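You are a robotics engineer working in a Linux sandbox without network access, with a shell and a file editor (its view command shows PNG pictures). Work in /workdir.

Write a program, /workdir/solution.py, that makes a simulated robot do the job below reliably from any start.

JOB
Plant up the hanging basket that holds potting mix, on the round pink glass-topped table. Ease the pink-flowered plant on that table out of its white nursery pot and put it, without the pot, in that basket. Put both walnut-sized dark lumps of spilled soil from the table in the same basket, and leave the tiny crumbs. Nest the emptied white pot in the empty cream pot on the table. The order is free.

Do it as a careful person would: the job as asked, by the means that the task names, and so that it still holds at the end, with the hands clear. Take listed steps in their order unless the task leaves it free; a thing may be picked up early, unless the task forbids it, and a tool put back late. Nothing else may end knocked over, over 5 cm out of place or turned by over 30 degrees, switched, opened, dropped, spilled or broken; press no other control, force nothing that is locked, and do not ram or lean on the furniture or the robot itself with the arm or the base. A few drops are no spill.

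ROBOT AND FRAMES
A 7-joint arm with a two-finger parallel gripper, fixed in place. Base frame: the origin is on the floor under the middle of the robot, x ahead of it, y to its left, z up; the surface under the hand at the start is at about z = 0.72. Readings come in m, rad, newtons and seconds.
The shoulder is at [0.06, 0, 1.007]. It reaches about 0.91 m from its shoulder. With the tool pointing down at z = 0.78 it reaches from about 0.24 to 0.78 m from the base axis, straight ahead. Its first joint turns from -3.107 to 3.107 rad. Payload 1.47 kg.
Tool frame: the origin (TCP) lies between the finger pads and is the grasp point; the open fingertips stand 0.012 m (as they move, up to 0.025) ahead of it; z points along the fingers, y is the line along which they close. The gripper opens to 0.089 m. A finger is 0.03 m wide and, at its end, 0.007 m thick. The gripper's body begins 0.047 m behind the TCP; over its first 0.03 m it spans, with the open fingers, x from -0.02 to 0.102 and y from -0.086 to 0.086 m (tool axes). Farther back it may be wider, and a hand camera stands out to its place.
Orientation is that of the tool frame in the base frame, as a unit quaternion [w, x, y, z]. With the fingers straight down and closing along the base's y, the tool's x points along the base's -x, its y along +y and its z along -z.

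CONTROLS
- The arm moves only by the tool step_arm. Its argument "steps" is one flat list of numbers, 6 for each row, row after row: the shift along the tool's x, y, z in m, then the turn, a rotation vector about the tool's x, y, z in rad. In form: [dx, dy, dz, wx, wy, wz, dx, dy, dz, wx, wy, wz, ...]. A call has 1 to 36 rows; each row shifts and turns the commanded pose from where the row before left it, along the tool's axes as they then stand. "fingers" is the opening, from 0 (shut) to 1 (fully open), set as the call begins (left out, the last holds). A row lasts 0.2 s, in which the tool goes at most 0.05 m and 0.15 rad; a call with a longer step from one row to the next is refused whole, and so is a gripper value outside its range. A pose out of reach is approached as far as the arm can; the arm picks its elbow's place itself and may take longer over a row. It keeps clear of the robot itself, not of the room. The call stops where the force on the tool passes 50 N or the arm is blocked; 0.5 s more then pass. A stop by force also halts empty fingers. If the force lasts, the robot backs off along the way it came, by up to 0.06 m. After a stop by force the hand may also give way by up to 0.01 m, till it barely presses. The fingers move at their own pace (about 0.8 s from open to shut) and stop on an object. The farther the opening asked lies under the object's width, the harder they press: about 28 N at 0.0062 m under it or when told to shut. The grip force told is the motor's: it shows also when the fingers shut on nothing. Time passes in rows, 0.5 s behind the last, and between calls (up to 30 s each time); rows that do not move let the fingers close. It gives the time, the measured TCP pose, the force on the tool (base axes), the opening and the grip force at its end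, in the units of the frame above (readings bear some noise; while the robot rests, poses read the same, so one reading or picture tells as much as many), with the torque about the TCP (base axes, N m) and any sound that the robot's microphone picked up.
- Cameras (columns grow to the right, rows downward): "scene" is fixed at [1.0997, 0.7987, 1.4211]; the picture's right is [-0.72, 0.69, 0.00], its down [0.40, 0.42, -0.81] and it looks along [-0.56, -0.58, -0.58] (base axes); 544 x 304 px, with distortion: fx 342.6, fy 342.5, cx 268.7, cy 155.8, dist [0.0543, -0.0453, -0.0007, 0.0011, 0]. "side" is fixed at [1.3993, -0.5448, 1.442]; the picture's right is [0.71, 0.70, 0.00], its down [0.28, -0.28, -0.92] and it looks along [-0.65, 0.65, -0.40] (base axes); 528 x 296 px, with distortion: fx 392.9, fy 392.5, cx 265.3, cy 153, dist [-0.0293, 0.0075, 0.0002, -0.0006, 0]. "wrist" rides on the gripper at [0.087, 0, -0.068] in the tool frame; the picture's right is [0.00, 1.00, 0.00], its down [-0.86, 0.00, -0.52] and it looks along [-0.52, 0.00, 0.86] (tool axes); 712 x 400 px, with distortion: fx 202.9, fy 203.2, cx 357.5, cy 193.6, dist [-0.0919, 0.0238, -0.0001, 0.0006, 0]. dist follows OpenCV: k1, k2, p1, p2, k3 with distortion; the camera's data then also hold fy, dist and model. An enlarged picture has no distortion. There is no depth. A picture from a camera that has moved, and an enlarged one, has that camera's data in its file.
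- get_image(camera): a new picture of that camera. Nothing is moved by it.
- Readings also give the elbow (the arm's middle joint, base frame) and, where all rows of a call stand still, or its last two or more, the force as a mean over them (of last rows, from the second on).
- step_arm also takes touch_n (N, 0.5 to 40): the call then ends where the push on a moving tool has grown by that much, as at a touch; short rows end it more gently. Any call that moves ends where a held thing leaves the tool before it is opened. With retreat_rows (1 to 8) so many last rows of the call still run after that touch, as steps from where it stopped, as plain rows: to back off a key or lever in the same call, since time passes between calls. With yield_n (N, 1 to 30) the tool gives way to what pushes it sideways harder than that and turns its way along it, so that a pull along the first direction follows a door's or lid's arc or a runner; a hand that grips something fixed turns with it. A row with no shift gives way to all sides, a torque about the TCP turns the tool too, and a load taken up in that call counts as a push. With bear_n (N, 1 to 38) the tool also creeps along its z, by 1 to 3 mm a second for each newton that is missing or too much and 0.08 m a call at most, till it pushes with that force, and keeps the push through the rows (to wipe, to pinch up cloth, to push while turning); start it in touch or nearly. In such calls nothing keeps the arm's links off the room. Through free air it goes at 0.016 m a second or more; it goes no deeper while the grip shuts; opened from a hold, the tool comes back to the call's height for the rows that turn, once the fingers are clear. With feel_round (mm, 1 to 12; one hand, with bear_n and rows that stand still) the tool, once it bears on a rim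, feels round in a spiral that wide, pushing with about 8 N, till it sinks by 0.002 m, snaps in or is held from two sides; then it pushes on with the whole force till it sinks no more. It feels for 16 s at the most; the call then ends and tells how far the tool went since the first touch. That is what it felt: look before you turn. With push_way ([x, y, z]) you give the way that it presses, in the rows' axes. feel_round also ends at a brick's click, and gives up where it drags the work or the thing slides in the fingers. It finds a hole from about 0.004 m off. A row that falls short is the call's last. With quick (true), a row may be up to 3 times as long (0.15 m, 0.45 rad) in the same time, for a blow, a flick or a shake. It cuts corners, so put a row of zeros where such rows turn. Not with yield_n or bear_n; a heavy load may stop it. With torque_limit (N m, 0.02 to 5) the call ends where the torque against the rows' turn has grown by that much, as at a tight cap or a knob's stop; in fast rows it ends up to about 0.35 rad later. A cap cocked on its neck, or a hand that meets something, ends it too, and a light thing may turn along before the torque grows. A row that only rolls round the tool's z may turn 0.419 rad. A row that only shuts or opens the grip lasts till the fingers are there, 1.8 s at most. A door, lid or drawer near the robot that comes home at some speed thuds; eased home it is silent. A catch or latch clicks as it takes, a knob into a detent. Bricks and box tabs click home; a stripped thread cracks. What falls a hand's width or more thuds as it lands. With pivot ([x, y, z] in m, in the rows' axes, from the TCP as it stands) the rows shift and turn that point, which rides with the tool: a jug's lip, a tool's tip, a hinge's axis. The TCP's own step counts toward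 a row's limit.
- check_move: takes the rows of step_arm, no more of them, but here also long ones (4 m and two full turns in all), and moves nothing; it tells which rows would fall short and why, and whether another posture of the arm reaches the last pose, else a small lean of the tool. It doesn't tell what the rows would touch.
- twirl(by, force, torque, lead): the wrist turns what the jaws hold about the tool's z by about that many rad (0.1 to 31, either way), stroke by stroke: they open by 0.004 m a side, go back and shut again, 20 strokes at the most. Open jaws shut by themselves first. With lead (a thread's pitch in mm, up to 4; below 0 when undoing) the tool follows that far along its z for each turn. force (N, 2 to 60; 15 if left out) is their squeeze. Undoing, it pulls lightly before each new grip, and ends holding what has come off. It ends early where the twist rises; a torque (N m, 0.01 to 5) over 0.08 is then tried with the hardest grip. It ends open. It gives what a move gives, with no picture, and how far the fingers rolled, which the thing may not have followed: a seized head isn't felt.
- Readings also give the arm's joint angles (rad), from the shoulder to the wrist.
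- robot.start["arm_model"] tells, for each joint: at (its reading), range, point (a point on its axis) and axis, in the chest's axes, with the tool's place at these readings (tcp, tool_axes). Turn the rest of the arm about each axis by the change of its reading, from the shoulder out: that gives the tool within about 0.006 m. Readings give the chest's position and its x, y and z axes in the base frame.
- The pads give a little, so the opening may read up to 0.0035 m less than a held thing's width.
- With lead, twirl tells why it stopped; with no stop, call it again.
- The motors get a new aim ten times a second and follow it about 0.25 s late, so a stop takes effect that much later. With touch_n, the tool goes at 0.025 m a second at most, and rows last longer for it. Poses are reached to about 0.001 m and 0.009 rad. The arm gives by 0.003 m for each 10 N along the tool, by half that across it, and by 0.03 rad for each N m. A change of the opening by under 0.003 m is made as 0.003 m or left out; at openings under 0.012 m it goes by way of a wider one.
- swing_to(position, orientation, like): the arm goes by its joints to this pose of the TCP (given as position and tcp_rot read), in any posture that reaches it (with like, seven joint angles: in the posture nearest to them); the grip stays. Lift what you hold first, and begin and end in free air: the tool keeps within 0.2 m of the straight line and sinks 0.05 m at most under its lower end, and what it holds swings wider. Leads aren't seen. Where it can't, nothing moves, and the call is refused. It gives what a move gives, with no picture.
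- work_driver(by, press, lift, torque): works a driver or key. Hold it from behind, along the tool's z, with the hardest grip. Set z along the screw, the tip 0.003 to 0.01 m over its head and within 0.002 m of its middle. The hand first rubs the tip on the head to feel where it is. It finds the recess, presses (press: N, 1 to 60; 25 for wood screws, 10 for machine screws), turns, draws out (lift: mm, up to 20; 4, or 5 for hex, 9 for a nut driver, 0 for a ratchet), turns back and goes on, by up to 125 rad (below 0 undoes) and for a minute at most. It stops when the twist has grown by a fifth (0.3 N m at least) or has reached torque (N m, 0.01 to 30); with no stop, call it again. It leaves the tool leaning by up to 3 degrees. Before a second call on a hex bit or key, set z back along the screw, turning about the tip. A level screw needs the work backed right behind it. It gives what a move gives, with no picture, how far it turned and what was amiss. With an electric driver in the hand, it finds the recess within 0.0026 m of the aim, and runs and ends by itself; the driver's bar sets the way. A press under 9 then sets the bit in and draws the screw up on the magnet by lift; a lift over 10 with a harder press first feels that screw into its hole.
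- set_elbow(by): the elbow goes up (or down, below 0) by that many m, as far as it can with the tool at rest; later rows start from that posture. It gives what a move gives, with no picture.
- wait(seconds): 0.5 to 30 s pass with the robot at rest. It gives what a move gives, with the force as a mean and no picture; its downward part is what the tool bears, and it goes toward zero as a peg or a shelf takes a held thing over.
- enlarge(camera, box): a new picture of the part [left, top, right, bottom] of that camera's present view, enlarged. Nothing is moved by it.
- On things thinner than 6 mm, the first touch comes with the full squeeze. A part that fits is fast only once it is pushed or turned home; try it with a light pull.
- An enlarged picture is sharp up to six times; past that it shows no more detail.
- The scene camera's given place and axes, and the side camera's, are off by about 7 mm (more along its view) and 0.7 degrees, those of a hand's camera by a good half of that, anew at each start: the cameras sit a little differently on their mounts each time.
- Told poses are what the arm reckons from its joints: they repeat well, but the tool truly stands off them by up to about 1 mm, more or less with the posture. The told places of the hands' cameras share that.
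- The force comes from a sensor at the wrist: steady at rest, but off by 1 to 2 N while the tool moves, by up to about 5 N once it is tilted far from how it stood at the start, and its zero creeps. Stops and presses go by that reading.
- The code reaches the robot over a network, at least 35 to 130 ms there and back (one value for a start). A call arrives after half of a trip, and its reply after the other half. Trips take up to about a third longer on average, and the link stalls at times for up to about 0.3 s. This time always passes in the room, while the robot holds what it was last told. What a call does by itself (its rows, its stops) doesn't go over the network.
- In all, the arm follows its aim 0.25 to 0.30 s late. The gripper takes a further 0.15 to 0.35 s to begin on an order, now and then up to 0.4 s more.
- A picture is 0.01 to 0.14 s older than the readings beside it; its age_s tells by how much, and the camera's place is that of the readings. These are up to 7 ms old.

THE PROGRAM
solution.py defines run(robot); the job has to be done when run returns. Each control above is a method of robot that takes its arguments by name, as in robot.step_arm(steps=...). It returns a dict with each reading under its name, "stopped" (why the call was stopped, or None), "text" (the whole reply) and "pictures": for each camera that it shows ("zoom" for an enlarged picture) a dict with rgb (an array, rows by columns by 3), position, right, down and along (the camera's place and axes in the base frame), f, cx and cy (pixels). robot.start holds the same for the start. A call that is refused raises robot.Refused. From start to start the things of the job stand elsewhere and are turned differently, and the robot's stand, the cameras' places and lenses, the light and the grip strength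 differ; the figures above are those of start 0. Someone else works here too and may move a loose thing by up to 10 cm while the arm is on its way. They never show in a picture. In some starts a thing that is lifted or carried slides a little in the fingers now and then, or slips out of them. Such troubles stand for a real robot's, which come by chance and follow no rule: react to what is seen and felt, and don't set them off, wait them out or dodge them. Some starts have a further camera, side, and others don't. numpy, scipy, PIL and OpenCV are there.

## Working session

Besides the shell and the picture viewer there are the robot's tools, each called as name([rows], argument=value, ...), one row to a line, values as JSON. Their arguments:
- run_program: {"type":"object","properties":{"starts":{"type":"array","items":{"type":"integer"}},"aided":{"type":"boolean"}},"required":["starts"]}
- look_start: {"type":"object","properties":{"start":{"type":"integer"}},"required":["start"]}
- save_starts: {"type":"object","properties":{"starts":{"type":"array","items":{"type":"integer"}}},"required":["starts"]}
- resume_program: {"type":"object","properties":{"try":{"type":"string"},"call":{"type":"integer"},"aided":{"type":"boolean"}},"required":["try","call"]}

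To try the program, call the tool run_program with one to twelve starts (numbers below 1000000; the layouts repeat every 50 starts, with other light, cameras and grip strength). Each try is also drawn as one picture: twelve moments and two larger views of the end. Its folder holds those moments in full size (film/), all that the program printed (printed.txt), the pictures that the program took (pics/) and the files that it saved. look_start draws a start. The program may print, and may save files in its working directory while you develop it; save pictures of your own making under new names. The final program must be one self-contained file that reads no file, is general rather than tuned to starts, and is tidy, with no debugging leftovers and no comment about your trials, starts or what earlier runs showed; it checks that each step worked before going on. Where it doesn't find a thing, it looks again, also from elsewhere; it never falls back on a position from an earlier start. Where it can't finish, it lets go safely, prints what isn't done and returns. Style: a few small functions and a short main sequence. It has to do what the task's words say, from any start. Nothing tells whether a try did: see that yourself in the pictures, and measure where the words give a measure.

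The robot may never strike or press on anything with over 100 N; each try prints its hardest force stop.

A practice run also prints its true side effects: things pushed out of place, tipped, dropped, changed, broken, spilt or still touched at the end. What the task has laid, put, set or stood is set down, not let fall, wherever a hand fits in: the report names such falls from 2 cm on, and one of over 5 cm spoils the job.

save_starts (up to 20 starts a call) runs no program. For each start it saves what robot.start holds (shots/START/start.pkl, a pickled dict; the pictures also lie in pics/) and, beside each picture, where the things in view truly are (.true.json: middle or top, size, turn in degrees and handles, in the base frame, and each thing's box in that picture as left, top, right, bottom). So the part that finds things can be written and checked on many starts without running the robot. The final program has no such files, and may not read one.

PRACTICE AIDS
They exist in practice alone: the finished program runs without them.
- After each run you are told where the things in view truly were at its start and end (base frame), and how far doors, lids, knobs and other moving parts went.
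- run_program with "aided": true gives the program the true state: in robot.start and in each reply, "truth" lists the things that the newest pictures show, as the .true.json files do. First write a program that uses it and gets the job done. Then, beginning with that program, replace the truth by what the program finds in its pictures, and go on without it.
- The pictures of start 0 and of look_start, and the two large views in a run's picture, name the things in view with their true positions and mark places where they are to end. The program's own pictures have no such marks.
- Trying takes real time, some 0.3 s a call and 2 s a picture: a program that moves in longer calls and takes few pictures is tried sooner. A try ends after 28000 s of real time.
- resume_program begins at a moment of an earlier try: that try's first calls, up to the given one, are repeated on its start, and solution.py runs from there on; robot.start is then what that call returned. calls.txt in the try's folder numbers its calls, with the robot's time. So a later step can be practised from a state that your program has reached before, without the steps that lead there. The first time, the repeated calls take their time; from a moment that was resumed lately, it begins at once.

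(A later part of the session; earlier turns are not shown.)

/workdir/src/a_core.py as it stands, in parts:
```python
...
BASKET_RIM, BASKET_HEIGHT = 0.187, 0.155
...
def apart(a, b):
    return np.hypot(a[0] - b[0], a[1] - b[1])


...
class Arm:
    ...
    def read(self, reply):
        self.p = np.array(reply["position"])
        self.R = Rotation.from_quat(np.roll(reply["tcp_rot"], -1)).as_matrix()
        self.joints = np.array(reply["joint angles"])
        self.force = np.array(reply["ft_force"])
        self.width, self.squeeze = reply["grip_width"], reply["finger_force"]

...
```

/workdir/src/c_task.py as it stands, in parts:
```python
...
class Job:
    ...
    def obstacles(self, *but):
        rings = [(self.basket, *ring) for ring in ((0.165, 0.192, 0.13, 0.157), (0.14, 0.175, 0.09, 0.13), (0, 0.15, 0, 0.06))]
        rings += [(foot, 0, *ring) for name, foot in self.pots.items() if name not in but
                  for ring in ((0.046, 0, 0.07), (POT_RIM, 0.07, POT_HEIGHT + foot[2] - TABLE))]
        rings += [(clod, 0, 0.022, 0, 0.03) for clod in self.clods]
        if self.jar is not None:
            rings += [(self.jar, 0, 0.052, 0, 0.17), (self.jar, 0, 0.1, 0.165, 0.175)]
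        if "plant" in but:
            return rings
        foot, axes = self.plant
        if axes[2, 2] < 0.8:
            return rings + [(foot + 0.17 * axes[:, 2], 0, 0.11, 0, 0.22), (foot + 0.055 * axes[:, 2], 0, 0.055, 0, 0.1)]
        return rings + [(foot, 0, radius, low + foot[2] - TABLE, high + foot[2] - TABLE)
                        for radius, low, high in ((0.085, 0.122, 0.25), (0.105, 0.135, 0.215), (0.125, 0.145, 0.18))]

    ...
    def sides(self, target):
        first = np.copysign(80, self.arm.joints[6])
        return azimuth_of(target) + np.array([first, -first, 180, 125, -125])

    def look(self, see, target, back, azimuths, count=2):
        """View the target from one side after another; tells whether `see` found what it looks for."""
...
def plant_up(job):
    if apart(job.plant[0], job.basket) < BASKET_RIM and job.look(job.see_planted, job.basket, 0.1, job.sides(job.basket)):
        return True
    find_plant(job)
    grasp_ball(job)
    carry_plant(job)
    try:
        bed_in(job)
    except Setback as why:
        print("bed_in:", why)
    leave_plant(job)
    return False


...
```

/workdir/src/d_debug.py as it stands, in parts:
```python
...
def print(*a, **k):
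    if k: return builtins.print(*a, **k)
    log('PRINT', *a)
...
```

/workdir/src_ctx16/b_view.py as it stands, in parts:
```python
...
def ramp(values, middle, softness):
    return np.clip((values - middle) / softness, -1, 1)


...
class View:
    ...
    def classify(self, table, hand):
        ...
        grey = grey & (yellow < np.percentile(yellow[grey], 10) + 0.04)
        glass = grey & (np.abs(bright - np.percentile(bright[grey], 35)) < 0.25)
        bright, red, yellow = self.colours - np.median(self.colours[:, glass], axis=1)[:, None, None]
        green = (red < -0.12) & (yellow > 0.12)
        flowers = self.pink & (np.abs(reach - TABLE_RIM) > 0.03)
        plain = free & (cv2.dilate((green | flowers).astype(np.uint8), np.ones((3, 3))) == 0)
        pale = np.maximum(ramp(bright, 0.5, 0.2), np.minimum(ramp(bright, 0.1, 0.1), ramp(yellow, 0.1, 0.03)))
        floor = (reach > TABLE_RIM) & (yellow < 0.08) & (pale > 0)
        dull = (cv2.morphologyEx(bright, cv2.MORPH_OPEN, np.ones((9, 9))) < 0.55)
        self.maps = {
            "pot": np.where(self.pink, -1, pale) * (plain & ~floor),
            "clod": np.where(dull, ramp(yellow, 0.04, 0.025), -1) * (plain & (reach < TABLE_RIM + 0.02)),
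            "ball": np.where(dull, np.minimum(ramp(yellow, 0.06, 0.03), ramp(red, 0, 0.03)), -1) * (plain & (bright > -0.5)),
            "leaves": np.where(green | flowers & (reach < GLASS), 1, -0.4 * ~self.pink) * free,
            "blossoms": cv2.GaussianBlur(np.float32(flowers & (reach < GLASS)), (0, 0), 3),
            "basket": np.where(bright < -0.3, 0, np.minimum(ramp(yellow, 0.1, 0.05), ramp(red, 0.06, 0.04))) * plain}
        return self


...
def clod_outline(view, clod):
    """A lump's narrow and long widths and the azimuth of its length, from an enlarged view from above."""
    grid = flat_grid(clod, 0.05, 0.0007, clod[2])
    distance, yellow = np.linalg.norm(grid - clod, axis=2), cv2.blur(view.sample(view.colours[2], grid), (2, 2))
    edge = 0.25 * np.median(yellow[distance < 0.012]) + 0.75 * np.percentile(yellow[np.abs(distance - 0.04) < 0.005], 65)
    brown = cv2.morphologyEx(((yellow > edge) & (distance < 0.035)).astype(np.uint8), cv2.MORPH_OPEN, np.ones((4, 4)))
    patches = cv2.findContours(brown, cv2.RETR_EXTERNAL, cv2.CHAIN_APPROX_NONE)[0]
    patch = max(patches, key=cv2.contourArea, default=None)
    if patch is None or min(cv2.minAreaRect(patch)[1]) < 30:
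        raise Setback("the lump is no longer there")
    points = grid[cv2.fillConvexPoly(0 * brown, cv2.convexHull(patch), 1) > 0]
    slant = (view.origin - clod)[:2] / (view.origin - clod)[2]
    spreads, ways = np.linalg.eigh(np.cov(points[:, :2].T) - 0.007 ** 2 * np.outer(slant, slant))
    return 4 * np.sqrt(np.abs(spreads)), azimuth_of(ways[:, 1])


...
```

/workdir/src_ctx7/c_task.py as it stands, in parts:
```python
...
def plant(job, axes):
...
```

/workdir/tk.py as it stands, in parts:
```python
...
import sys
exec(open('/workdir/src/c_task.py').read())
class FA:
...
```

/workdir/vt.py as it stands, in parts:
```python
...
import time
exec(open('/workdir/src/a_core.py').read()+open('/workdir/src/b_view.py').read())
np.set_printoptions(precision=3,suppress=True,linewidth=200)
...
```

```bash
cd /workdir && python3 - <<'E'
p='src/b_view.py'; s=open(p).read()
s=s.replace('''        dull = (cv2.morphologyEx(bright, cv2.MORPH_OPEN, np.ones((9, 9))) < 0.55)
''','''        dull = cv2.morphologyEx(bright, cv2.MORPH_OPEN, np.ones((9, 9))) < 0.55
        earthy = np.minimum(ramp(yellow, 0.06, 0.03), ramp(red, 0, 0.03))
''')
s=s.replace('''np.where(dull, np.minimum(ramp(yellow, 0.06, 0.03), ramp(red, 0, 0.03)), -1) * (plain & (bright > -0.5))''','''np.where(dull, earthy, -1) * (plain & (bright > -0.5))''')
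s=s.replace('''    edge = 0.25 * np.median(yellow[distance < 0.012]) + 0.75 * np.percentile(yellow[np.abs(distance - 0.04) < 0.005], 65)
''','''    soil, glass = np.median(yellow[distance < 0.012]), np.percentile(yellow[np.abs(distance - 0.04) < 0.005], 65)
    edge = 0.25 * soil + 0.75 * glass
''')
open(p,'w').write(s)
p='src/c_task.py'; s=open(p).read()
s=s.replace('''        rings = [(self.basket, *ring) for ring in ((0.165, 0.192, 0.13, 0.157), (0.14, 0.175, 0.09, 0.13), (0, 0.15, 0, 0.06))]
''','''        rings = [(self.basket, *ring)
                 for ring in ((0.165, 0.192, 0.13, 0.157), (0.14, 0.175, 0.09, 0.13), (0, 0.15, 0, 0.06))]
''')
s=s.replace('''    if apart(job.plant[0], job.basket) < BASKET_RIM and job.look(job.see_planted, job.basket, 0.1, job.sides(job.basket)):
        return True
''','''    over_basket = apart(job.plant[0], job.basket) < BASKET_RIM
    if over_basket and job.look(job.see_planted, job.basket, 0.1, job.sides(job.basket)):
        return True
''')
open(p,'w').write(s)
E
awk 'length>120{print FILENAME": "FNR": "length}' src/a_core.py src/b_view.py src/c_task.py
cat > unused.py <<'E'
import ast,re,sys
src=open(sys.argv[1]).read(); t=ast.parse(src)
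names=set()
for n in ast.walk(t):
    if isinstance(n,(ast.FunctionDef,ast.ClassDef)): names.add(n.name)
    elif isinstance(n,ast.Name) and isinstance(n.ctx,ast.Store): names.add(n.id)
    elif isinstance(n,ast.Attribute) and isinstance(n.ctx,ast.Store): names.add(n.attr)
    elif isinstance(n,ast.alias): names.add(n.asname or n.name)
    elif isinstance(n,ast.arg): names.add(n.arg)
for n in sorted(names):
    if len(re.findall(r'\b'+n+r'\b',src))<2: print('unused',n)
for f in ast.walk(t):
    if isinstance(f,ast.FunctionDef):
        st={n.id for n in ast.walk(f) if isinstance(n,ast.Name) and isinstance(n.ctx,ast.Store)}|{a.arg for a in f.args.args}
        ld={n.id for n in ast.walk(f) if isinstance(n,ast.Name) and isinstance(n.ctx,ast.Load)}
        if st-ld-{'_','self'}: print(f.name, st-ld-{'_','self'})
E
cat src/a_core.py src/b_view.py src/c_task.py > /tmp/final.py; python3 unused.py /tmp/final.py; ./b.sh a_core.py b_view.py c_task.py d_debug.py
```

```text
unused run
```

run_program(starts=[93,94,95,96,97,98,99,100,101,102,103,104], aided=true)

```text
start 93: the program ran to its end; ended at 520 s after 274 calls; force stops 0; side effects: none; picture: runs/133_start93/film.png
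truly, at the start (base frame, m): pink calibrachoa plant middle [0.378, 0.193, 0.776], turned -45.0 degrees; planted hanging basket middle [0.643, 0.415, 0.798], turned -35.0 degrees; soil clod middle [0.472, 0.054, 0.736], turned 145.0 degrees; soil clod middle [0.552, 0.0, 0.732], turned -78.0 degrees; pink calibrachoa nursery pot middle [0.378, 0.193, 0.781], turned -165.0 degrees; spare nursery pot middle [0.672, 0.092, 0.781], turned -45.0 degrees; plant food jar lid middle [0.36, 0.428, 0.88], turned -39.0 degrees; plant label middle [0.382, 0.409, 0.89], turned 51.0 degrees; pink calibrachoa shoots middle [0.376, 0.256, 0.901], turned to 0.2 degrees (shut 0.0, open -50.0); pink calibrachoa shoots middle [0.307, 0.202, 0.874], turned to 0.2 degrees (shut 0.0, open -50.0); pink calibrachoa shoots middle [0.438, 0.189, 0.904], turned to 0.1 degrees (shut 0.0, open -50.0); pink calibrachoa shoots middle [0.383, 0.132, 0.896], turned to 0.1 degrees (shut 0.0, open -50.0); plant food jar middle [0.36, 0.428, 0.803], turned -39.0 degrees
truly, at the end (base frame, m): pink calibrachoa plant middle [0.686, 0.495, 0.843], turned -65.0 degrees; planted hanging basket middle [0.643, 0.415, 0.798], turned -35.0 degrees; soil clod middle [0.573, 0.408, 0.814], turned 87.0 degrees; soil clod middle [0.563, 0.445, 0.801], turned -49.0 degrees; pink calibrachoa nursery pot middle [0.67, 0.09, 0.821], turned -180.0 degrees; spare nursery pot middle [0.669, 0.09, 0.781], turned -45.0 degrees; pink calibrachoa shoots middle [0.669, 0.459, 0.971], turned to -0.5 degrees (shut 0.0, open -50.0); pink calibrachoa shoots middle [0.627, 0.544, 0.939], turned to -5.6 degrees (shut 0.0, open -50.0); plant label middle [0.382, 0.409, 0.89], turned 51.0 degrees; plant food jar lid middle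 [0.36, 0.428, 0.88], turned -39.0 degrees; pink calibrachoa shoots middle [0.741, 0.494, 0.973], turned to 0.5 degrees (shut 0.0, open -50.0); pink calibrachoa shoots middle [0.706, 0.577, 0.955], turned to 0.9 degrees (shut 0.0, open -50.0); plant food jar middle [0.36, 0.428, 0.803], turned -39.0 degrees; basket hanger cord middle [0.462, 0.427, 0.723]; basket hanger hook middle [0.445, 0.509, 0.723], turned 15.0 degrees; soil crumb middle [0.346, 0.255, 0.725], turned -45.0 degrees
truly, parts that move: pink calibrachoa shoots turns from 0 (shut) to -50 (open) degrees: 0.2 at the start, 0.2 to 0.2 on the way, 0.2 at the end; pink calibrachoa shoots turns from 0 (shut) to -50 (open) degrees: 0.2 at the start, 0.2 to 0.2 on the way, 0.2 at the end; pink calibrachoa shoots turns from 0 (shut) to -50 (open) degrees: 0.1 at the start, 0.1 to 0.1 on the way, 0.1 at the end; pink calibrachoa shoots turns from 0 (shut) to -50 (open) degrees: 0.1 at the start, 0.1 to 0.1 on the way, 0.1 at the end; pink calibrachoa shoots turns from 0 (shut) to -50 (open) degrees: -9.3 at the start, -9.3 to -9.3 on the way, -9.3 at the end; pink calibrachoa shoots turns from 0 (shut) to -50 (open) degrees: 0.2 at the start, 0.2 to 0.2 on the way, 0.2 at the end; pink calibrachoa shoots turns from 0 (shut) to -50 (open) degrees: 0.1 at the start, 0.1 to 0.1 on the way, 0.1 at the end; pink calibrachoa shoots turns from 0 (shut) to -50 (open) degrees: 0.2 at the start, 0.2 to 0.2 on the way, 0.2 at the end

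start 94: the program ran to its end; ended at 436 s after 220 calls; force stops 0; side effects: none; picture: runs/133_start94/film.png
truly, at the start (base frame, m): pink calibrachoa plant middle [0.413, 0.158, 0.776], turned -45.0 degrees; planted hanging basket middle [0.679, 0.379, 0.798], turned -35.0 degrees; soil clod middle [0.513, 0.042, 0.736], turned -7.0 degrees; soil clod middle [0.567, 0.1, 0.732], turned 144.0 degrees; pink calibrachoa nursery pot middle [0.413, 0.158, 0.781], turned -165.0 degrees; spare nursery pot middle [0.707, 0.057, 0.781], turned -45.0 degrees; pink calibrachoa shoots middle [0.419, 0.096, 0.896], turned to 0.1 degrees (shut 0.0, open -50.0); pink calibrachoa shoots middle [0.473, 0.154, 0.904], turned to 0.1 degrees (shut 0.0, open -50.0); pink calibrachoa shoots middle [0.343, 0.167, 0.874], turned to 0.2 degrees (shut 0.0, open -50.0); pink calibrachoa shoots middle [0.412, 0.221, 0.901], turned to 0.2 degrees (shut 0.0, open -50.0)
truly, at the end (base frame, m): pink calibrachoa plant middle [0.728, 0.461, 0.844], turned -66.0 degrees; planted hanging basket middle [0.679, 0.38, 0.798], turned -35.0 degrees; soil clod middle [0.6, 0.367, 0.813], turned 0.0 degrees; soil clod middle [0.608, 0.4, 0.789], turned 100.0 degrees; pink calibrachoa nursery pot middle [0.706, 0.057, 0.817], turned 168.0 degrees; spare nursery pot middle [0.707, 0.057, 0.781], turned -45.0 degrees; plant label middle [0.417, 0.374, 0.89], turned 51.0 degrees; pink calibrachoa shoots middle [0.727, 0.432, 0.975], turned to -0.4 degrees (shut 0.0, open -50.0); plant food jar lid middle [0.395, 0.393, 0.88], turned -39.0 degrees; pink calibrachoa shoots middle [0.684, 0.517, 0.943], turned to -5.5 degrees (shut 0.0, open -50.0); pink calibrachoa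 shoots middle [0.8, 0.464, 0.965], turned to 0.6 degrees (shut 0.0, open -50.0); pink calibrachoa shoots middle [0.765, 0.548, 0.946], turned to 1.0 degrees (shut 0.0, open -50.0); plant food jar middle [0.395, 0.393, 0.803], turned -39.0 degrees; basket hanger cord middle [0.498, 0.392, 0.723]; basket hanger hook middle [0.481, 0.474, 0.723], turned 15.0 degrees; soil crumb middle [0.381, 0.219, 0.725], turned -46.0 degrees
truly, parts that move: pink calibrachoa shoots turns from 0 (shut) to -50 (open) degrees: 0.1 at the start, 0.1 to 0.1 on the way, 0.1 at the end; pink calibrachoa shoots turns from 0 (shut) to -50 (open) degrees: 0.1 at the start, 0.1 to 0.1 on the way, 0.1 at the end; pink calibrachoa shoots turns from 0 (shut) to -50 (open) degrees: 0.2 at the start, 0.2 to 0.2 on the way, 0.2 at the end; pink calibrachoa shoots turns from 0 (shut) to -50 (open) degrees: 0.2 at the start, 0.2 to 0.2 on the way, 0.2 at the end; pink calibrachoa shoots turns from 0 (shut) to -50 (open) degrees: -8.3 at the start, -8.3 to -8.3 on the way, -8.3 at the end; pink calibrachoa shoots turns from 0 (shut) to -50 (open) degrees: 0.2 at the start, 0.2 to 0.2 on the way, 0.2 at the end; pink calibrachoa shoots turns from 0 (shut) to -50 (open) degrees: 0.1 at the start, 0.1 to 0.1 on the way, 0.1 at the end; pink calibrachoa shoots turns from 0 (shut) to -50 (open) degrees: 0.2 at the start, 0.2 to 0.2 on the way, 0.2 at the end

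start 95: the program ran to its end; ended at 405 s after 218 calls; force stops 0; side effects: none; picture: runs/133_start95/film.png
truly, at the start (base frame, m): pink calibrachoa plant middle [0.413, 0.229, 0.776], turned -45.0 degrees; planted hanging basket middle [0.679, 0.45, 0.798], turned -35.0 degrees; soil clod middle [0.567, 0.08, 0.736], turned 101.0 degrees; soil clod middle [0.52, 0.158, 0.732], turned -108.0 degrees; pink calibrachoa nursery pot middle [0.413, 0.229, 0.781], turned -165.0 degrees; spare nursery pot middle [0.707, 0.128, 0.781], turned -45.0 degrees; pink calibrachoa shoots middle [0.419, 0.167, 0.896], turned to 0.1 degrees (shut 0.0, open -50.0); pink calibrachoa shoots middle [0.473, 0.225, 0.904], turned to 0.1 degrees (shut 0.0, open -50.0); pink calibrachoa shoots middle [0.343, 0.237, 0.874], turned to 0.2 degrees (shut 0.0, open -50.0); pink calibrachoa shoots middle [0.411, 0.292, 0.901], turned to 0.2 degrees (shut 0.0, open -50.0)
truly, at the end (base frame, m): pink calibrachoa plant middle [0.72, 0.538, 0.843], turned -65.0 degrees; planted hanging basket middle [0.679, 0.45, 0.798], turned -35.0 degrees; soil clod middle [0.604, 0.481, 0.797], turned 129.0 degrees; soil clod middle [0.608, 0.425, 0.814], turned -24.0 degrees; pink calibrachoa nursery pot middle [0.706, 0.127, 0.817], turned 169.0 degrees; spare nursery pot middle [0.707, 0.127, 0.781], turned -46.0 degrees; plant label middle [0.417, 0.444, 0.89], turned 51.0 degrees; plant food jar lid middle [0.395, 0.464, 0.88], turned -39.0 degrees; pink calibrachoa shoots middle [0.712, 0.496, 0.971], turned to -0.4 degrees (shut 0.0, open -50.0); pink calibrachoa shoots middle [0.666, 0.583, 0.943], turned to -3.7 degrees (shut 0.0, open -50.0); plant food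 jar middle [0.395, 0.464, 0.803], turned -39.0 degrees; pink calibrachoa shoots middle [0.783, 0.531, 0.969], turned to 0.5 degrees (shut 0.0, open -50.0); pink calibrachoa shoots middle [0.747, 0.615, 0.956], turned to 0.8 degrees (shut 0.0, open -50.0); basket hanger cord middle [0.498, 0.462, 0.723]; basket hanger hook middle [0.481, 0.545, 0.723], turned 15.0 degrees; soil crumb middle [0.339, 0.375, 0.724], turned -45.0 degrees
truly, parts that move: pink calibrachoa shoots turns from 0 (shut) to -50 (open) degrees: 0.1 at the start, -9.4 to 0.1 on the way, -9.4 at the end; pink calibrachoa shoots turns from 0 (shut) to -50 (open) degrees: 0.1 at the start, 0.1 to 0.1 on the way, 0.1 at the end; pink calibrachoa shoots turns from 0 (shut) to -50 (open) degrees: 0.2 at the start, 0.2 to 0.2 on the way, 0.2 at the end; pink calibrachoa shoots turns from 0 (shut) to -50 (open) degrees: 0.2 at the start, 0.2 to 0.2 on the way, 0.2 at the end; pink calibrachoa shoots turns from 0 (shut) to -50 (open) degrees: 0.3 at the start, 0.3 to 0.3 on the way, 0.3 at the end; pink calibrachoa shoots turns from 0 (shut) to -50 (open) degrees: -9.7 at the start, -10.4 to -9.7 on the way, -10.4 at the end; pink calibrachoa shoots turns from 0 (shut) to -50 (open) degrees: 0.1 at the start, 0.1 to 0.1 on the way, 0.1 at the end; pink calibrachoa shoots turns from 0 (shut) to -50 (open) degrees: 0.2 at the start, 0.2 to 0.2 on the way, 0.2 at the end

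start 96: the program ran to its end; ended at 453 s after 240 calls; force stops 0; side effects: none; picture: runs/133_start96/film.png
truly, at the start (base frame, m): pink calibrachoa plant middle [0.413, 0.158, 0.776], turned -45.0 degrees; planted hanging basket middle [0.679, 0.379, 0.798], turned -35.0 degrees; soil clod middle [0.58, 0.011, 0.736], turned -18.0 degrees; soil clod middle [0.561, 0.09, 0.732], turned 126.0 degrees; pink calibrachoa nursery pot middle [0.413, 0.158, 0.781], turned -165.0 degrees; spare nursery pot middle [0.707, 0.057, 0.781], turned -45.0 degrees; pink calibrachoa shoots middle [0.419, 0.096, 0.896], turned to 0.1 degrees (shut 0.0, open -50.0); pink calibrachoa shoots middle [0.343, 0.167, 0.874], turned to 0.2 degrees (shut 0.0, open -50.0); pink calibrachoa shoots middle [0.473, 0.154, 0.904], turned to 0.1 degrees (shut 0.0, open -50.0); pink calibrachoa shoots middle [0.412, 0.221, 0.901], turned to 0.2 degrees (shut 0.0, open -50.0)
truly, at the end (base frame, m): pink calibrachoa plant middle [0.724, 0.458, 0.844], turned -73.0 degrees; planted hanging basket middle [0.679, 0.38, 0.798], turned -35.0 degrees; soil clod middle [0.603, 0.409, 0.798], turned 119.0 degrees; soil clod middle [0.605, 0.381, 0.811], turned 167.0 degrees; pink calibrachoa nursery pot middle [0.704, 0.055, 0.818], turned 172.0 degrees; spare nursery pot middle [0.704, 0.055, 0.781], turned -45.0 degrees; pink calibrachoa shoots middle [0.7, 0.422, 0.971], turned to -0.4 degrees (shut 0.0, open -50.0); plant label middle [0.417, 0.374, 0.89], turned 51.0 degrees; pink calibrachoa shoots middle [0.672, 0.513, 0.942], turned to -8.1 degrees (shut 0.0, open -50.0); plant food jar lid middle [0.395, 0.393, 0.88], turned -39.0 degrees; pink calibrachoa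 shoots middle [0.776, 0.447, 0.974], turned to 0.7 degrees (shut 0.0, open -50.0); pink calibrachoa shoots middle [0.753, 0.535, 0.957], turned to 0.8 degrees (shut 0.0, open -50.0); plant food jar middle [0.395, 0.393, 0.803], turned -39.0 degrees; basket hanger cord middle [0.498, 0.392, 0.723]; basket hanger hook middle [0.481, 0.474, 0.723], turned 15.0 degrees; soil crumb middle [0.382, 0.219, 0.725], turned -45.0 degrees
truly, parts that move: pink calibrachoa shoots turns from 0 (shut) to -50 (open) degrees: 0.1 at the start, 0.1 to 0.1 on the way, 0.1 at the end; pink calibrachoa shoots turns from 0 (shut) to -50 (open) degrees: 0.2 at the start, 0.2 to 0.2 on the way, 0.2 at the end; pink calibrachoa shoots turns from 0 (shut) to -50 (open) degrees: 0.1 at the start, 0.1 to 0.1 on the way, 0.1 at the end; pink calibrachoa shoots turns from 0 (shut) to -50 (open) degrees: 0.2 at the start, 0.2 to 0.2 on the way, 0.2 at the end; pink calibrachoa shoots turns from 0 (shut) to -50 (open) degrees: -9.4 at the start, -9.4 to -9.4 on the way, -9.4 at the end; pink calibrachoa shoots turns from 0 (shut) to -50 (open) degrees: 0.2 at the start, 0.2 to 0.2 on the way, 0.2 at the end; pink calibrachoa shoots turns from 0 (shut) to -50 (open) degrees: 0.1 at the start, 0.1 to 0.1 on the way, 0.1 at the end; pink calibrachoa shoots turns from 0 (shut) to -50 (open) degrees: 0.2 at the start, 0.2 to 0.2 on the way, 0.2 at the end

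start 97: the program ran to its end; ended at 418 s after 218 calls; force stops 0; side effects: none; picture: runs/133_start97/film.png
truly, at the start (base frame, m): pink calibrachoa plant middle [0.378, 0.193, 0.776], turned -45.0 degrees; planted hanging basket middle [0.644, 0.414, 0.798], turned -35.0 degrees; soil clod middle [0.585, 0.027, 0.736], turned 132.0 degrees; soil clod middle [0.451, 0.101, 0.732], turned -123.0 degrees; pink calibrachoa nursery pot middle [0.378, 0.193, 0.781], turned -165.0 degrees; spare nursery pot middle [0.672, 0.092, 0.781], turned -45.0 degrees; plant label middle [0.382, 0.409, 0.89], turned 51.0 degrees; pink calibrachoa shoots middle [0.376, 0.256, 0.901], turned to 0.2 degrees (shut 0.0, open -50.0); plant food jar lid middle [0.36, 0.428, 0.88], turned -39.0 degrees; pink calibrachoa shoots middle [0.438, 0.189, 0.904], turned to 0.1 degrees (shut 0.0, open -50.0); pink calibrachoa shoots middle [0.307, 0.202, 0.874], turned to 0.2 degrees (shut 0.0, open -50.0); pink calibrachoa shoots middle [0.384, 0.132, 0.896], turned to 0.1 degrees (shut 0.0, open -50.0); plant food jar middle [0.36, 0.428, 0.803], turned -39.0 degrees; basket hanger cord middle [0.463, 0.427, 0.723]; soil crumb middle [0.304, 0.34, 0.724], turned -45.0 degrees; soil crumb middle [0.346, 0.255, 0.725], turned -45.0 degrees
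truly, at the end (base frame, m): pink calibrachoa plant middle [0.688, 0.493, 0.843], turned -66.0 degrees; planted hanging basket middle [0.644, 0.414, 0.798], turned -35.0 degrees; soil clod middle [0.558, 0.437, 0.806], turned -39.0 degrees; soil clod middle [0.573, 0.39, 0.814], turned -36.0 degrees; pink calibrachoa nursery pot middle [0.668, 0.091, 0.817], turned 174.0 degrees; spare nursery pot middle [0.669, 0.092, 0.781], turned -40.0 degrees; pink calibrachoa shoots middle [0.678, 0.46, 0.974], turned to -0.5 degrees (shut 0.0, open -50.0); pink calibrachoa shoots middle [0.633, 0.546, 0.939], turned to -2.9 degrees (shut 0.0, open -50.0); plant label middle [0.382, 0.409, 0.89], turned 51.0 degrees; plant food jar lid middle [0.36, 0.428, 0.88], turned -39.0 degrees; pink calibrachoa shoots middle [0.75, 0.493, 0.97], turned to 0.5 degrees (shut 0.0, open -50.0); pink calibrachoa shoots middle [0.716, 0.577, 0.952], turned to 0.9 degrees (shut 0.0, open -50.0); plant food jar middle [0.36, 0.428, 0.803], turned -39.0 degrees; basket hanger cord middle [0.463, 0.427, 0.723]; basket hanger hook middle [0.445, 0.509, 0.723], turned 15.0 degrees; soil crumb middle [0.346, 0.255, 0.725], turned -45.0 degrees
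truly, parts that move: pink calibrachoa shoots turns from 0 (shut) to -50 (open) degrees: 0.2 at the start, 0.2 to 0.2 on the way, 0.2 at the end; pink calibrachoa shoots turns from 0 (shut) to -50 (open) degrees: 0.1 at the start, 0.1 to 0.1 on the way, 0.1 at the end; pink calibrachoa shoots turns from 0 (shut) to -50 (open) degrees: 0.2 at the start, 0.2 to 0.2 on the way, 0.2 at the end; pink calibrachoa shoots turns from 0 (shut) to -50 (open) degrees: 0.1 at the start, -9.2 to 0.1 on the way, -9.2 at the end; pink calibrachoa shoots turns from 0 (shut) to -50 (open) degrees: 0.3 at the start, 0.3 to 0.3 on the way, 0.3 at the end; pink calibrachoa shoots turns from 0 (shut) to -50 (open) degrees: -9.9 at the start, -9.9 to -9.9 on the way, -9.9 at the end; pink calibrachoa shoots turns from 0 (shut) to -50 (open) degrees: 0.1 at the start, 0.1 to 0.1 on the way, 0.1 at the end; pink calibrachoa shoots turns from 0 (shut) to -50 (open) degrees: 0.2 at the start, 0.2 to 0.2 on the way, 0.2 at the end

start 98: the program ran to its end; ended at 531 s after 280 calls; force stops 0; side effects: soil clod broken; picture: runs/133_start98/film.png
truly, at the start (base frame, m): pink calibrachoa plant middle [0.413, 0.229, 0.776], turned -45.0 degrees; planted hanging basket middle [0.679, 0.45, 0.798], turned -35.0 degrees; soil clod middle [0.6, 0.069, 0.736], turned -61.0 degrees; soil clod middle [0.526, 0.127, 0.732], turned 30.0 degrees; pink calibrachoa nursery pot middle [0.413, 0.229, 0.781], turned -165.0 degrees; spare nursery pot middle [0.707, 0.128, 0.781], turned -45.0 degrees; pink calibrachoa shoots middle [0.419, 0.167, 0.896], turned to 0.1 degrees (shut 0.0, open -50.0); pink calibrachoa shoots middle [0.473, 0.225, 0.904], turned to 0.1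 degrees (shut 0.0, open -50.0); pink calibrachoa shoots middle [0.343, 0.237, 0.874], turned to 0.2 degrees (shut 0.0, open -50.0); pink calibrachoa shoots middle [0.411, 0.292, 0.901], turned to 0.2 degrees (shut 0.0, open -50.0); plant label middle [0.417, 0.444, 0.89], turned 51.0 degrees; plant food jar lid middle [0.395, 0.464, 0.88], turned -39.0 degrees
truly, at the end (base frame, m): pink calibrachoa plant middle [0.729, 0.493, 0.845], turned -60.0 degrees; planted hanging basket middle [0.679, 0.45, 0.798], turned -35.0 degrees; soil clod middle [0.603, 0.485, 0.794], turned -144.0 degrees; soil clod middle [0.599, 0.46, 0.802], turned -47.0 degrees; pink calibrachoa nursery pot middle [0.709, 0.131, 0.818], turned 169.0 degrees; spare nursery pot middle [0.71, 0.131, 0.781], turned -43.0 degrees; plant label middle [0.417, 0.444, 0.89], turned 51.0 degrees; plant food jar lid middle [0.395, 0.464, 0.88], turned -39.0 degrees; pink calibrachoa shoots middle [0.702, 0.467, 0.959], turned to -0.1 degrees (shut 0.0, open -50.0); pink calibrachoa shoots middle [0.755, 0.385, 0.92], turned to -0.1 degrees (shut 0.0, open -50.0); plant food jar middle [0.395, 0.464, 0.803], turned -39.0 degrees; pink calibrachoa shoots middle [0.789, 0.494, 0.971], turned to 0.7 degrees (shut 0.0, open -50.0); pink calibrachoa shoots middle [0.82, 0.423, 0.929], turned to -4.4 degrees (shut 0.0, open -50.0); basket hanger cord middle [0.498, 0.462, 0.723]; basket hanger hook middle [0.481, 0.545, 0.723], turned 15.0 degrees; soil crumb middle [0.381, 0.288, 0.725], turned -45.0 degrees
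truly, parts that move: pink calibrachoa shoots turns from 0 (shut) to -50 (open) degrees: 0.1 at the start, 0.1 to 0.1 on the way, 0.1 at the end; pink calibrachoa shoots turns from 0 (shut) to -50 (open) degrees: 0.1 at the start, 0.1 to 0.1 on the way, 0.1 at the end; pink calibrachoa shoots turns from 0 (shut) to -50 (open) degrees: 0.2 at the start, 0.2 to 0.2 on the way, 0.2 at the end; pink calibrachoa shoots turns from 0 (shut) to -50 (open) degrees: 0.2 at the start, 0.2 to 0.2 on the way, 0.2 at the end; pink calibrachoa shoots turns from 0 (shut) to -50 (open) degrees: -10 at the start, -10 to -10 on the way, -10 at the end; pink calibrachoa shoots turns from 0 (shut) to -50 (open) degrees: 0.2 at the start, 0.2 to 0.2 on the way, 0.2 at the end; pink calibrachoa shoots turns from 0 (shut) to -50 (open) degrees: 0.1 at the start, 0.1 to 0.1 on the way, 0.1 at the end; pink calibrachoa shoots turns from 0 (shut) to -50 (open) degrees: 0.2 at the start, 0.2 to 0.2 on the way, 0.2 at the end

start 99: the program ran to its end; ended at 445 s after 244 calls; force stops 0; side effects: soil crumb tipped; soil crumb tipped; soil crumb on the floor; soil crumb was pushed out of place; soil crumb was pushed out of place; picture: runs/133_start99/film.png
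truly, at the start (base frame, m): pink calibrachoa plant middle [0.378, 0.193, 0.776], turned -45.0 degrees; planted hanging basket middle [0.643, 0.415, 0.798], turned -35.0 degrees; soil clod middle [0.419, 0.054, 0.736], turned -111.0 degrees; soil clod middle [0.53, 0.133, 0.732], turned 79.0 degrees; pink calibrachoa nursery pot middle [0.378, 0.193, 0.781], turned -165.0 degrees; spare nursery pot middle [0.672, 0.092, 0.781], turned -45.0 degrees; pink calibrachoa shoots middle [0.376, 0.256, 0.901], turned to 0.2 degrees (shut 0.0, open -50.0); pink calibrachoa shoots middle [0.307, 0.202, 0.874], turned to 0.2 degrees (shut 0.0, open -50.0); plant label middle [0.382, 0.409, 0.89], turned 51.0 degrees; plant food jar lid middle [0.36, 0.428, 0.88], turned -39.0 degrees; pink calibrachoa shoots middle [0.383, 0.132, 0.896], turned to 0.1 degrees (shut 0.0, open -50.0); pink calibrachoa shoots middle [0.438, 0.189, 0.904], turned to 0.1 degrees (shut 0.0, open -50.0); plant food jar middle [0.36, 0.428, 0.803], turned -39.0 degrees
truly, at the end (base frame, m): pink calibrachoa plant middle [0.685, 0.491, 0.845], turned -66.0 degrees; planted hanging basket middle [0.643, 0.415, 0.798], turned -35.0 degrees; soil clod middle [0.573, 0.423, 0.808], turned 1.0 degrees; soil clod middle [0.561, 0.436, 0.78], turned 81.0 degrees; pink calibrachoa nursery pot middle [0.668, 0.09, 0.818], turned 174.0 degrees; spare nursery pot middle [0.668, 0.09, 0.781], turned -42.0 degrees; pink calibrachoa shoots middle [0.669, 0.46, 0.975], turned to -0.5 degrees (shut 0.0, open -50.0); pink calibrachoa shoots middle [0.628, 0.545, 0.939], turned to -4.3 degrees (shut 0.0, open -50.0); plant label middle [0.382, 0.409, 0.89], turned 51.0 degrees; plant food jar lid middle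 [0.36, 0.428, 0.88], turned -39.0 degrees; pink calibrachoa shoots middle [0.741, 0.493, 0.975], turned to 0.2 degrees (shut 0.0, open -50.0); pink calibrachoa shoots middle [0.709, 0.577, 0.954], turned to 1.0 degrees (shut 0.0, open -50.0); plant food jar middle [0.36, 0.428, 0.803], turned -39.0 degrees; basket hanger cord middle [0.462, 0.427, 0.723]; basket hanger hook middle [0.445, 0.509, 0.723], turned 15.0 degrees; soil crumb middle [0.3, 0.307, 0.725], turned -45.0 degrees
truly, parts that move: pink calibrachoa shoots turns from 0 (shut) to -50 (open) degrees: 0.2 at the start, 0.2 to 0.2 on the way, 0.2 at the end; pink calibrachoa shoots turns from 0 (shut) to -50 (open) degrees: 0.2 at the start, 0.2 to 0.2 on the way, 0.2 at the end; pink calibrachoa shoots turns from 0 (shut) to -50 (open) degrees: 0.1 at the start, 0.1 to 0.1 on the way, 0.1 at the end; pink calibrachoa shoots turns from 0 (shut) to -50 (open) degrees: 0.1 at the start, 0.1 to 0.1 on the way, 0.1 at the end; pink calibrachoa shoots turns from 0 (shut) to -50 (open) degrees: -9.4 at the start, -9.4 to -9.4 on the way, -9.4 at the end; pink calibrachoa shoots turns from 0 (shut) to -50 (open) degrees: 0.2 at the start, 0.2 to 0.2 on the way, 0.2 at the end; pink calibrachoa shoots turns from 0 (shut) to -50 (open) degrees: 0.1 at the start, 0.1 to 0.1 on the way, 0.1 at the end; pink calibrachoa shoots turns from 0 (shut) to -50 (open) degrees: 0.2 at the start, 0.2 to 0.2 on the way, 0.2 at the end

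start 100: the program ran to its end; ended at 400 s after 218 calls; force stops 0; side effects: none; picture: runs/133_start100/film.png
truly, at the start (base frame, m): pink calibrachoa plant middle [0.413, 0.158, 0.776], turned -45.0 degrees; planted hanging basket middle [0.679, 0.379, 0.798], turned -35.0 degrees; soil clod middle [0.441, -0.01, 0.736], turned 29.0 degrees; soil clod middle [0.57, 0.038, 0.732], turned -29.0 degrees; pink calibrachoa nursery pot middle [0.413, 0.158, 0.781], turned -165.0 degrees; spare nursery pot middle [0.707, 0.057, 0.781], turned -45.0 degrees; pink calibrachoa shoots middle [0.419, 0.096, 0.896], turned to 0.1 degrees (shut 0.0, open -50.0); pink calibrachoa shoots middle [0.473, 0.154, 0.904], turned to 0.1 degrees (shut 0.0, open -50.0); pink calibrachoa shoots middle [0.343, 0.167, 0.874], turned to 0.2 degrees (shut 0.0, open -50.0); pink calibrachoa shoots middle [0.412, 0.221, 0.901], turned to 0.2 degrees (shut 0.0, open -50.0); plant label middle [0.417, 0.374, 0.89], turned 51.0 degrees; plant food jar lid middle [0.395, 0.393, 0.88], turned -39.0 degrees
truly, at the end (base frame, m): pink calibrachoa plant middle [0.729, 0.46, 0.842], turned -68.0 degrees; planted hanging basket middle [0.679, 0.379, 0.798], turned -35.0 degrees; soil clod middle [0.607, 0.37, 0.819], turned 160.0 degrees; soil clod middle [0.602, 0.416, 0.793], turned -5.0 degrees; pink calibrachoa nursery pot middle [0.706, 0.055, 0.818], turned 173.0 degrees; spare nursery pot middle [0.706, 0.055, 0.781], turned -42.0 degrees; plant label middle [0.417, 0.374, 0.89], turned 51.0 degrees; pink calibrachoa shoots middle [0.733, 0.428, 0.973], turned to -0.4 degrees (shut 0.0, open -50.0); plant food jar lid middle [0.395, 0.393, 0.88],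 turned -39.0 degrees; pink calibrachoa shoots middle [0.69, 0.516, 0.943], turned to -3.6 degrees (shut 0.0, open -50.0); pink calibrachoa shoots middle [0.806, 0.457, 0.961], turned to 0.6 degrees (shut 0.0, open -50.0); plant food jar middle [0.395, 0.393, 0.803], turned -39.0 degrees; pink calibrachoa shoots middle [0.775, 0.543, 0.945], turned to 1.2 degrees (shut 0.0, open -50.0); basket hanger cord middle [0.498, 0.392, 0.723]; basket hanger hook middle [0.481, 0.474, 0.723], turned 15.0 degrees
truly, parts that move: pink calibrachoa shoots turns from 0 (shut) to -50 (open) degrees: 0.1 at the start, 0.1 to 0.1 on the way, 0.1 at the end; pink calibrachoa shoots turns from 0 (shut) to -50 (open) degrees: 0.1 at the start, 0.1 to 0.1 on the way, 0.1 at the end; pink calibrachoa shoots turns from 0 (shut) to -50 (open) degrees: 0.2 at the start, 0.2 to 0.2 on the way, 0.2 at the end; pink calibrachoa shoots turns from 0 (shut) to -50 (open) degrees: 0.2 at the start, 0.2 to 0.2 on the way, 0.2 at the end; pink calibrachoa shoots turns from 0 (shut) to -50 (open) degrees: 0.1 at the start, 0.1 to 0.1 on the way, 0.1 at the end; pink calibrachoa shoots turns from 0 (shut) to -50 (open) degrees: 0.1 at the start, -8.1 to 0.1 on the way, -8.1 at the end; pink calibrachoa shoots turns from 0 (shut) to -50 (open) degrees: 0.2 at the start, 0.2 to 0.2 on the way, 0.2 at the end; pink calibrachoa shoots turns from 0 (shut) to -50 (open) degrees: 0.2 at the start, 0.2 to 0.2 on the way, 0.2 at the end

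start 101: the program ran to its end; ended at 478 s after 244 calls; force stops 0; side effects: none; picture: runs/133_start101/film.png
truly, at the start (base frame, m): pink calibrachoa plant middle [0.378, 0.264, 0.776], turned -45.0 degrees; planted hanging basket middle [0.643, 0.485, 0.798], turned -35.0 degrees; soil clod middle [0.48, 0.066, 0.736], turned -14.0 degrees; soil clod middle [0.504, 0.161, 0.732], turned -119.0 degrees; pink calibrachoa nursery pot middle [0.378, 0.264, 0.781], turned -165.0 degrees; spare nursery pot middle [0.672, 0.163, 0.781], turned -45.0 degrees; pink calibrachoa shoots middle [0.376, 0.327, 0.901], turned to 0.2 degrees (shut 0.0, open -50.0); pink calibrachoa shoots middle [0.438, 0.26, 0.904], turned to 0.1 degrees (shut 0.0, open -50.0); pink calibrachoa shoots middle [0.383, 0.202, 0.896], turned to 0.1 degrees (shut 0.0, open -50.0); pink calibrachoa shoots middle [0.307, 0.273, 0.874], turned to 0.2 degrees (shut 0.0, open -50.0); plant label middle [0.382, 0.48, 0.89], turned 51.0 degrees; plant food jar lid middle [0.36, 0.499, 0.88], turned -39.0 degrees; plant food jar middle [0.36, 0.499, 0.803], turned -39.0 degrees
truly, at the end (base frame, m): pink calibrachoa plant middle [0.68, 0.575, 0.844], turned -62.0 degrees; planted hanging basket middle [0.643, 0.486, 0.798], turned -35.0 degrees; soil clod middle [0.565, 0.517, 0.797], turned -37.0 degrees; soil clod middle [0.558, 0.469, 0.82], turned -8.0 degrees; pink calibrachoa nursery pot middle [0.669, 0.162, 0.818], turned 173.0 degrees; spare nursery pot middle [0.669, 0.162, 0.781], turned -42.0 degrees; plant label middle [0.382, 0.48, 0.89], turned 51.0 degrees; plant food jar lid middle [0.36, 0.499, 0.88], turned -39.0 degrees; pink calibrachoa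 shoots middle [0.67, 0.531, 0.971], turned to -0.2 degrees (shut 0.0, open -50.0); pink calibrachoa shoots middle [0.62, 0.615, 0.942], turned to -3.5 degrees (shut 0.0, open -50.0); plant food jar middle [0.36, 0.499, 0.803], turned -39.0 degrees; pink calibrachoa shoots middle [0.74, 0.57, 0.972], turned to 0.6 degrees (shut 0.0, open -50.0); pink calibrachoa shoots middle [0.699, 0.652, 0.959], turned to 0.6 degrees (shut 0.0, open -50.0); basket hanger cord middle [0.462, 0.498, 0.723]; basket hanger hook middle [0.445, 0.58, 0.723], turned 15.0 degrees; soil crumb middle [0.346, 0.326, 0.725], turned -45.0 degrees
truly, parts that move: pink calibrachoa shoots turns from 0 (shut) to -50 (open) degrees: 0.2 at the start, 0.2 to 0.2 on the way, 0.2 at the end; pink calibrachoa shoots turns from 0 (shut) to -50 (open) degrees: 0.1 at the start, 0.1 to 0.1 on the way, 0.1 at the end; pink calibrachoa shoots turns from 0 (shut) to -50 (open) degrees: 0.1 at the start, 0.1 to 0.1 on the way, 0.1 at the end; pink calibrachoa shoots turns from 0 (shut) to -50 (open) degrees: 0.2 at the start, 0.2 to 0.2 on the way, 0.2 at the end; pink calibrachoa shoots turns from 0 (shut) to -50 (open) degrees: -9.1 at the start, -9.1 to -9.1 on the way, -9.1 at the end; pink calibrachoa shoots turns from 0 (shut) to -50 (open) degrees: 0.2 at the start, 0.2 to 0.2 on the way, 0.2 at the end; pink calibrachoa shoots turns from 0 (shut) to -50 (open) degrees: 0.1 at the start, 0.1 to 0.1 on the way, 0.1 at the end; pink calibrachoa shoots turns from 0 (shut) to -50 (open) degrees: 0.2 at the start, 0.2 to 0.2 on the way, 0.2 at the end

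start 102: the program ran to its end; ended at 464 s after 268 calls; force stops 0; side effects: none; picture: runs/133_start102/film.png
truly, at the start (base frame, m): pink calibrachoa plant middle [0.413, 0.158, 0.776], turned -45.0 degrees; planted hanging basket middle [0.679, 0.379, 0.798], turned -35.0 degrees; soil clod middle [0.689, 0.007, 0.736], turned 60.0 degrees; soil clod middle [0.577, -0.034, 0.732], turned 152.0 degrees; pink calibrachoa nursery pot middle [0.413, 0.158, 0.781], turned -165.0 degrees; spare nursery pot middle [0.559, 0.088, 0.781], turned 139.0 degrees; pink calibrachoa shoots middle [0.343, 0.167, 0.874], turned to 0.2 degrees (shut 0.0, open -50.0); pink calibrachoa shoots middle [0.419, 0.096, 0.896], turned to 0.1 degrees (shut 0.0, open -50.0); pink calibrachoa shoots middle [0.412, 0.221, 0.901], turned to 0.2 degrees (shut 0.0, open -50.0); pink calibrachoa shoots middle [0.473, 0.154, 0.904], turned to 0.1 degrees (shut 0.0, open -50.0); plant label middle [0.417, 0.374, 0.89], turned 51.0 degrees; plant food jar lid middle [0.395, 0.393, 0.88], turned -39.0 degrees
truly, at the end (base frame, m): pink calibrachoa plant middle [0.726, 0.438, 0.843], turned -81.0 degrees; planted hanging basket middle [0.679, 0.379, 0.798], turned -35.0 degrees; soil clod middle [0.599, 0.405, 0.801], turned 129.0 degrees; soil clod middle [0.6, 0.355, 0.814], turned 160.0 degrees; pink calibrachoa nursery pot middle [0.557, 0.086, 0.818], turned 170.0 degrees; spare nursery pot middle [0.558, 0.085, 0.781], turned 138.0 degrees; pink calibrachoa shoots middle [0.705, 0.382, 0.963], turned to -0.3 degrees (shut 0.0, open -50.0); plant label middle [0.417, 0.374, 0.89], turned 51.0 degrees; plant food jar lid middle [0.395, 0.393, 0.88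], turned -39.0 degrees; pink calibrachoa shoots middle [0.784, 0.395, 0.964], turned to 0.6 degrees (shut 0.0, open -50.0); soil crumb middle [0.382, 0.219, 0.725], turned -45.0 degrees; pink calibrachoa shoots middle [0.683, 0.483, 0.947], turned to -0.3 degrees (shut 0.0, open -50.0); soil crumb middle [0.341, 0.168, 0.725], turned -45.0 degrees; plant food jar middle [0.395, 0.393, 0.803], turned -39.0 degrees; soil crumb middle [0.322, 0.209, 0.724], turned -45.0 degrees; soil crumb middle [0.326, 0.242, 0.724], turned -45.0 degrees
truly, parts that move: pink calibrachoa shoots turns from 0 (shut) to -50 (open) degrees: 0.2 at the start, 0.2 to 0.2 on the way, 0.2 at the end; pink calibrachoa shoots turns from 0 (shut) to -50 (open) degrees: 0.1 at the start, 0.1 to 0.1 on the way, 0.1 at the end; pink calibrachoa shoots turns from 0 (shut) to -50 (open) degrees: 0.2 at the start, 0.2 to 0.2 on the way, 0.2 at the end; pink calibrachoa shoots turns from 0 (shut) to -50 (open) degrees: 0.1 at the start, 0.1 to 0.1 on the way, 0.1 at the end; pink calibrachoa shoots turns from 0 (shut) to -50 (open) degrees: -9.2 at the start, -9.2 to -9.2 on the way, -9.2 at the end; pink calibrachoa shoots turns from 0 (shut) to -50 (open) degrees: 0.2 at the start, 0.2 to 0.2 on the way, 0.2 at the end; pink calibrachoa shoots turns from 0 (shut) to -50 (open) degrees: 0.1 at the start, 0.1 to 0.1 on the way, 0.1 at the end; pink calibrachoa shoots turns from 0 (shut) to -50 (open) degrees: 0.2 at the start, 0.2 to 0.2 on the way, 0.2 at the end

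start 103: the program ran to its end; ended at 422 s after 227 calls; force stops 0; side effects: none; picture: runs/133_start103/film.png
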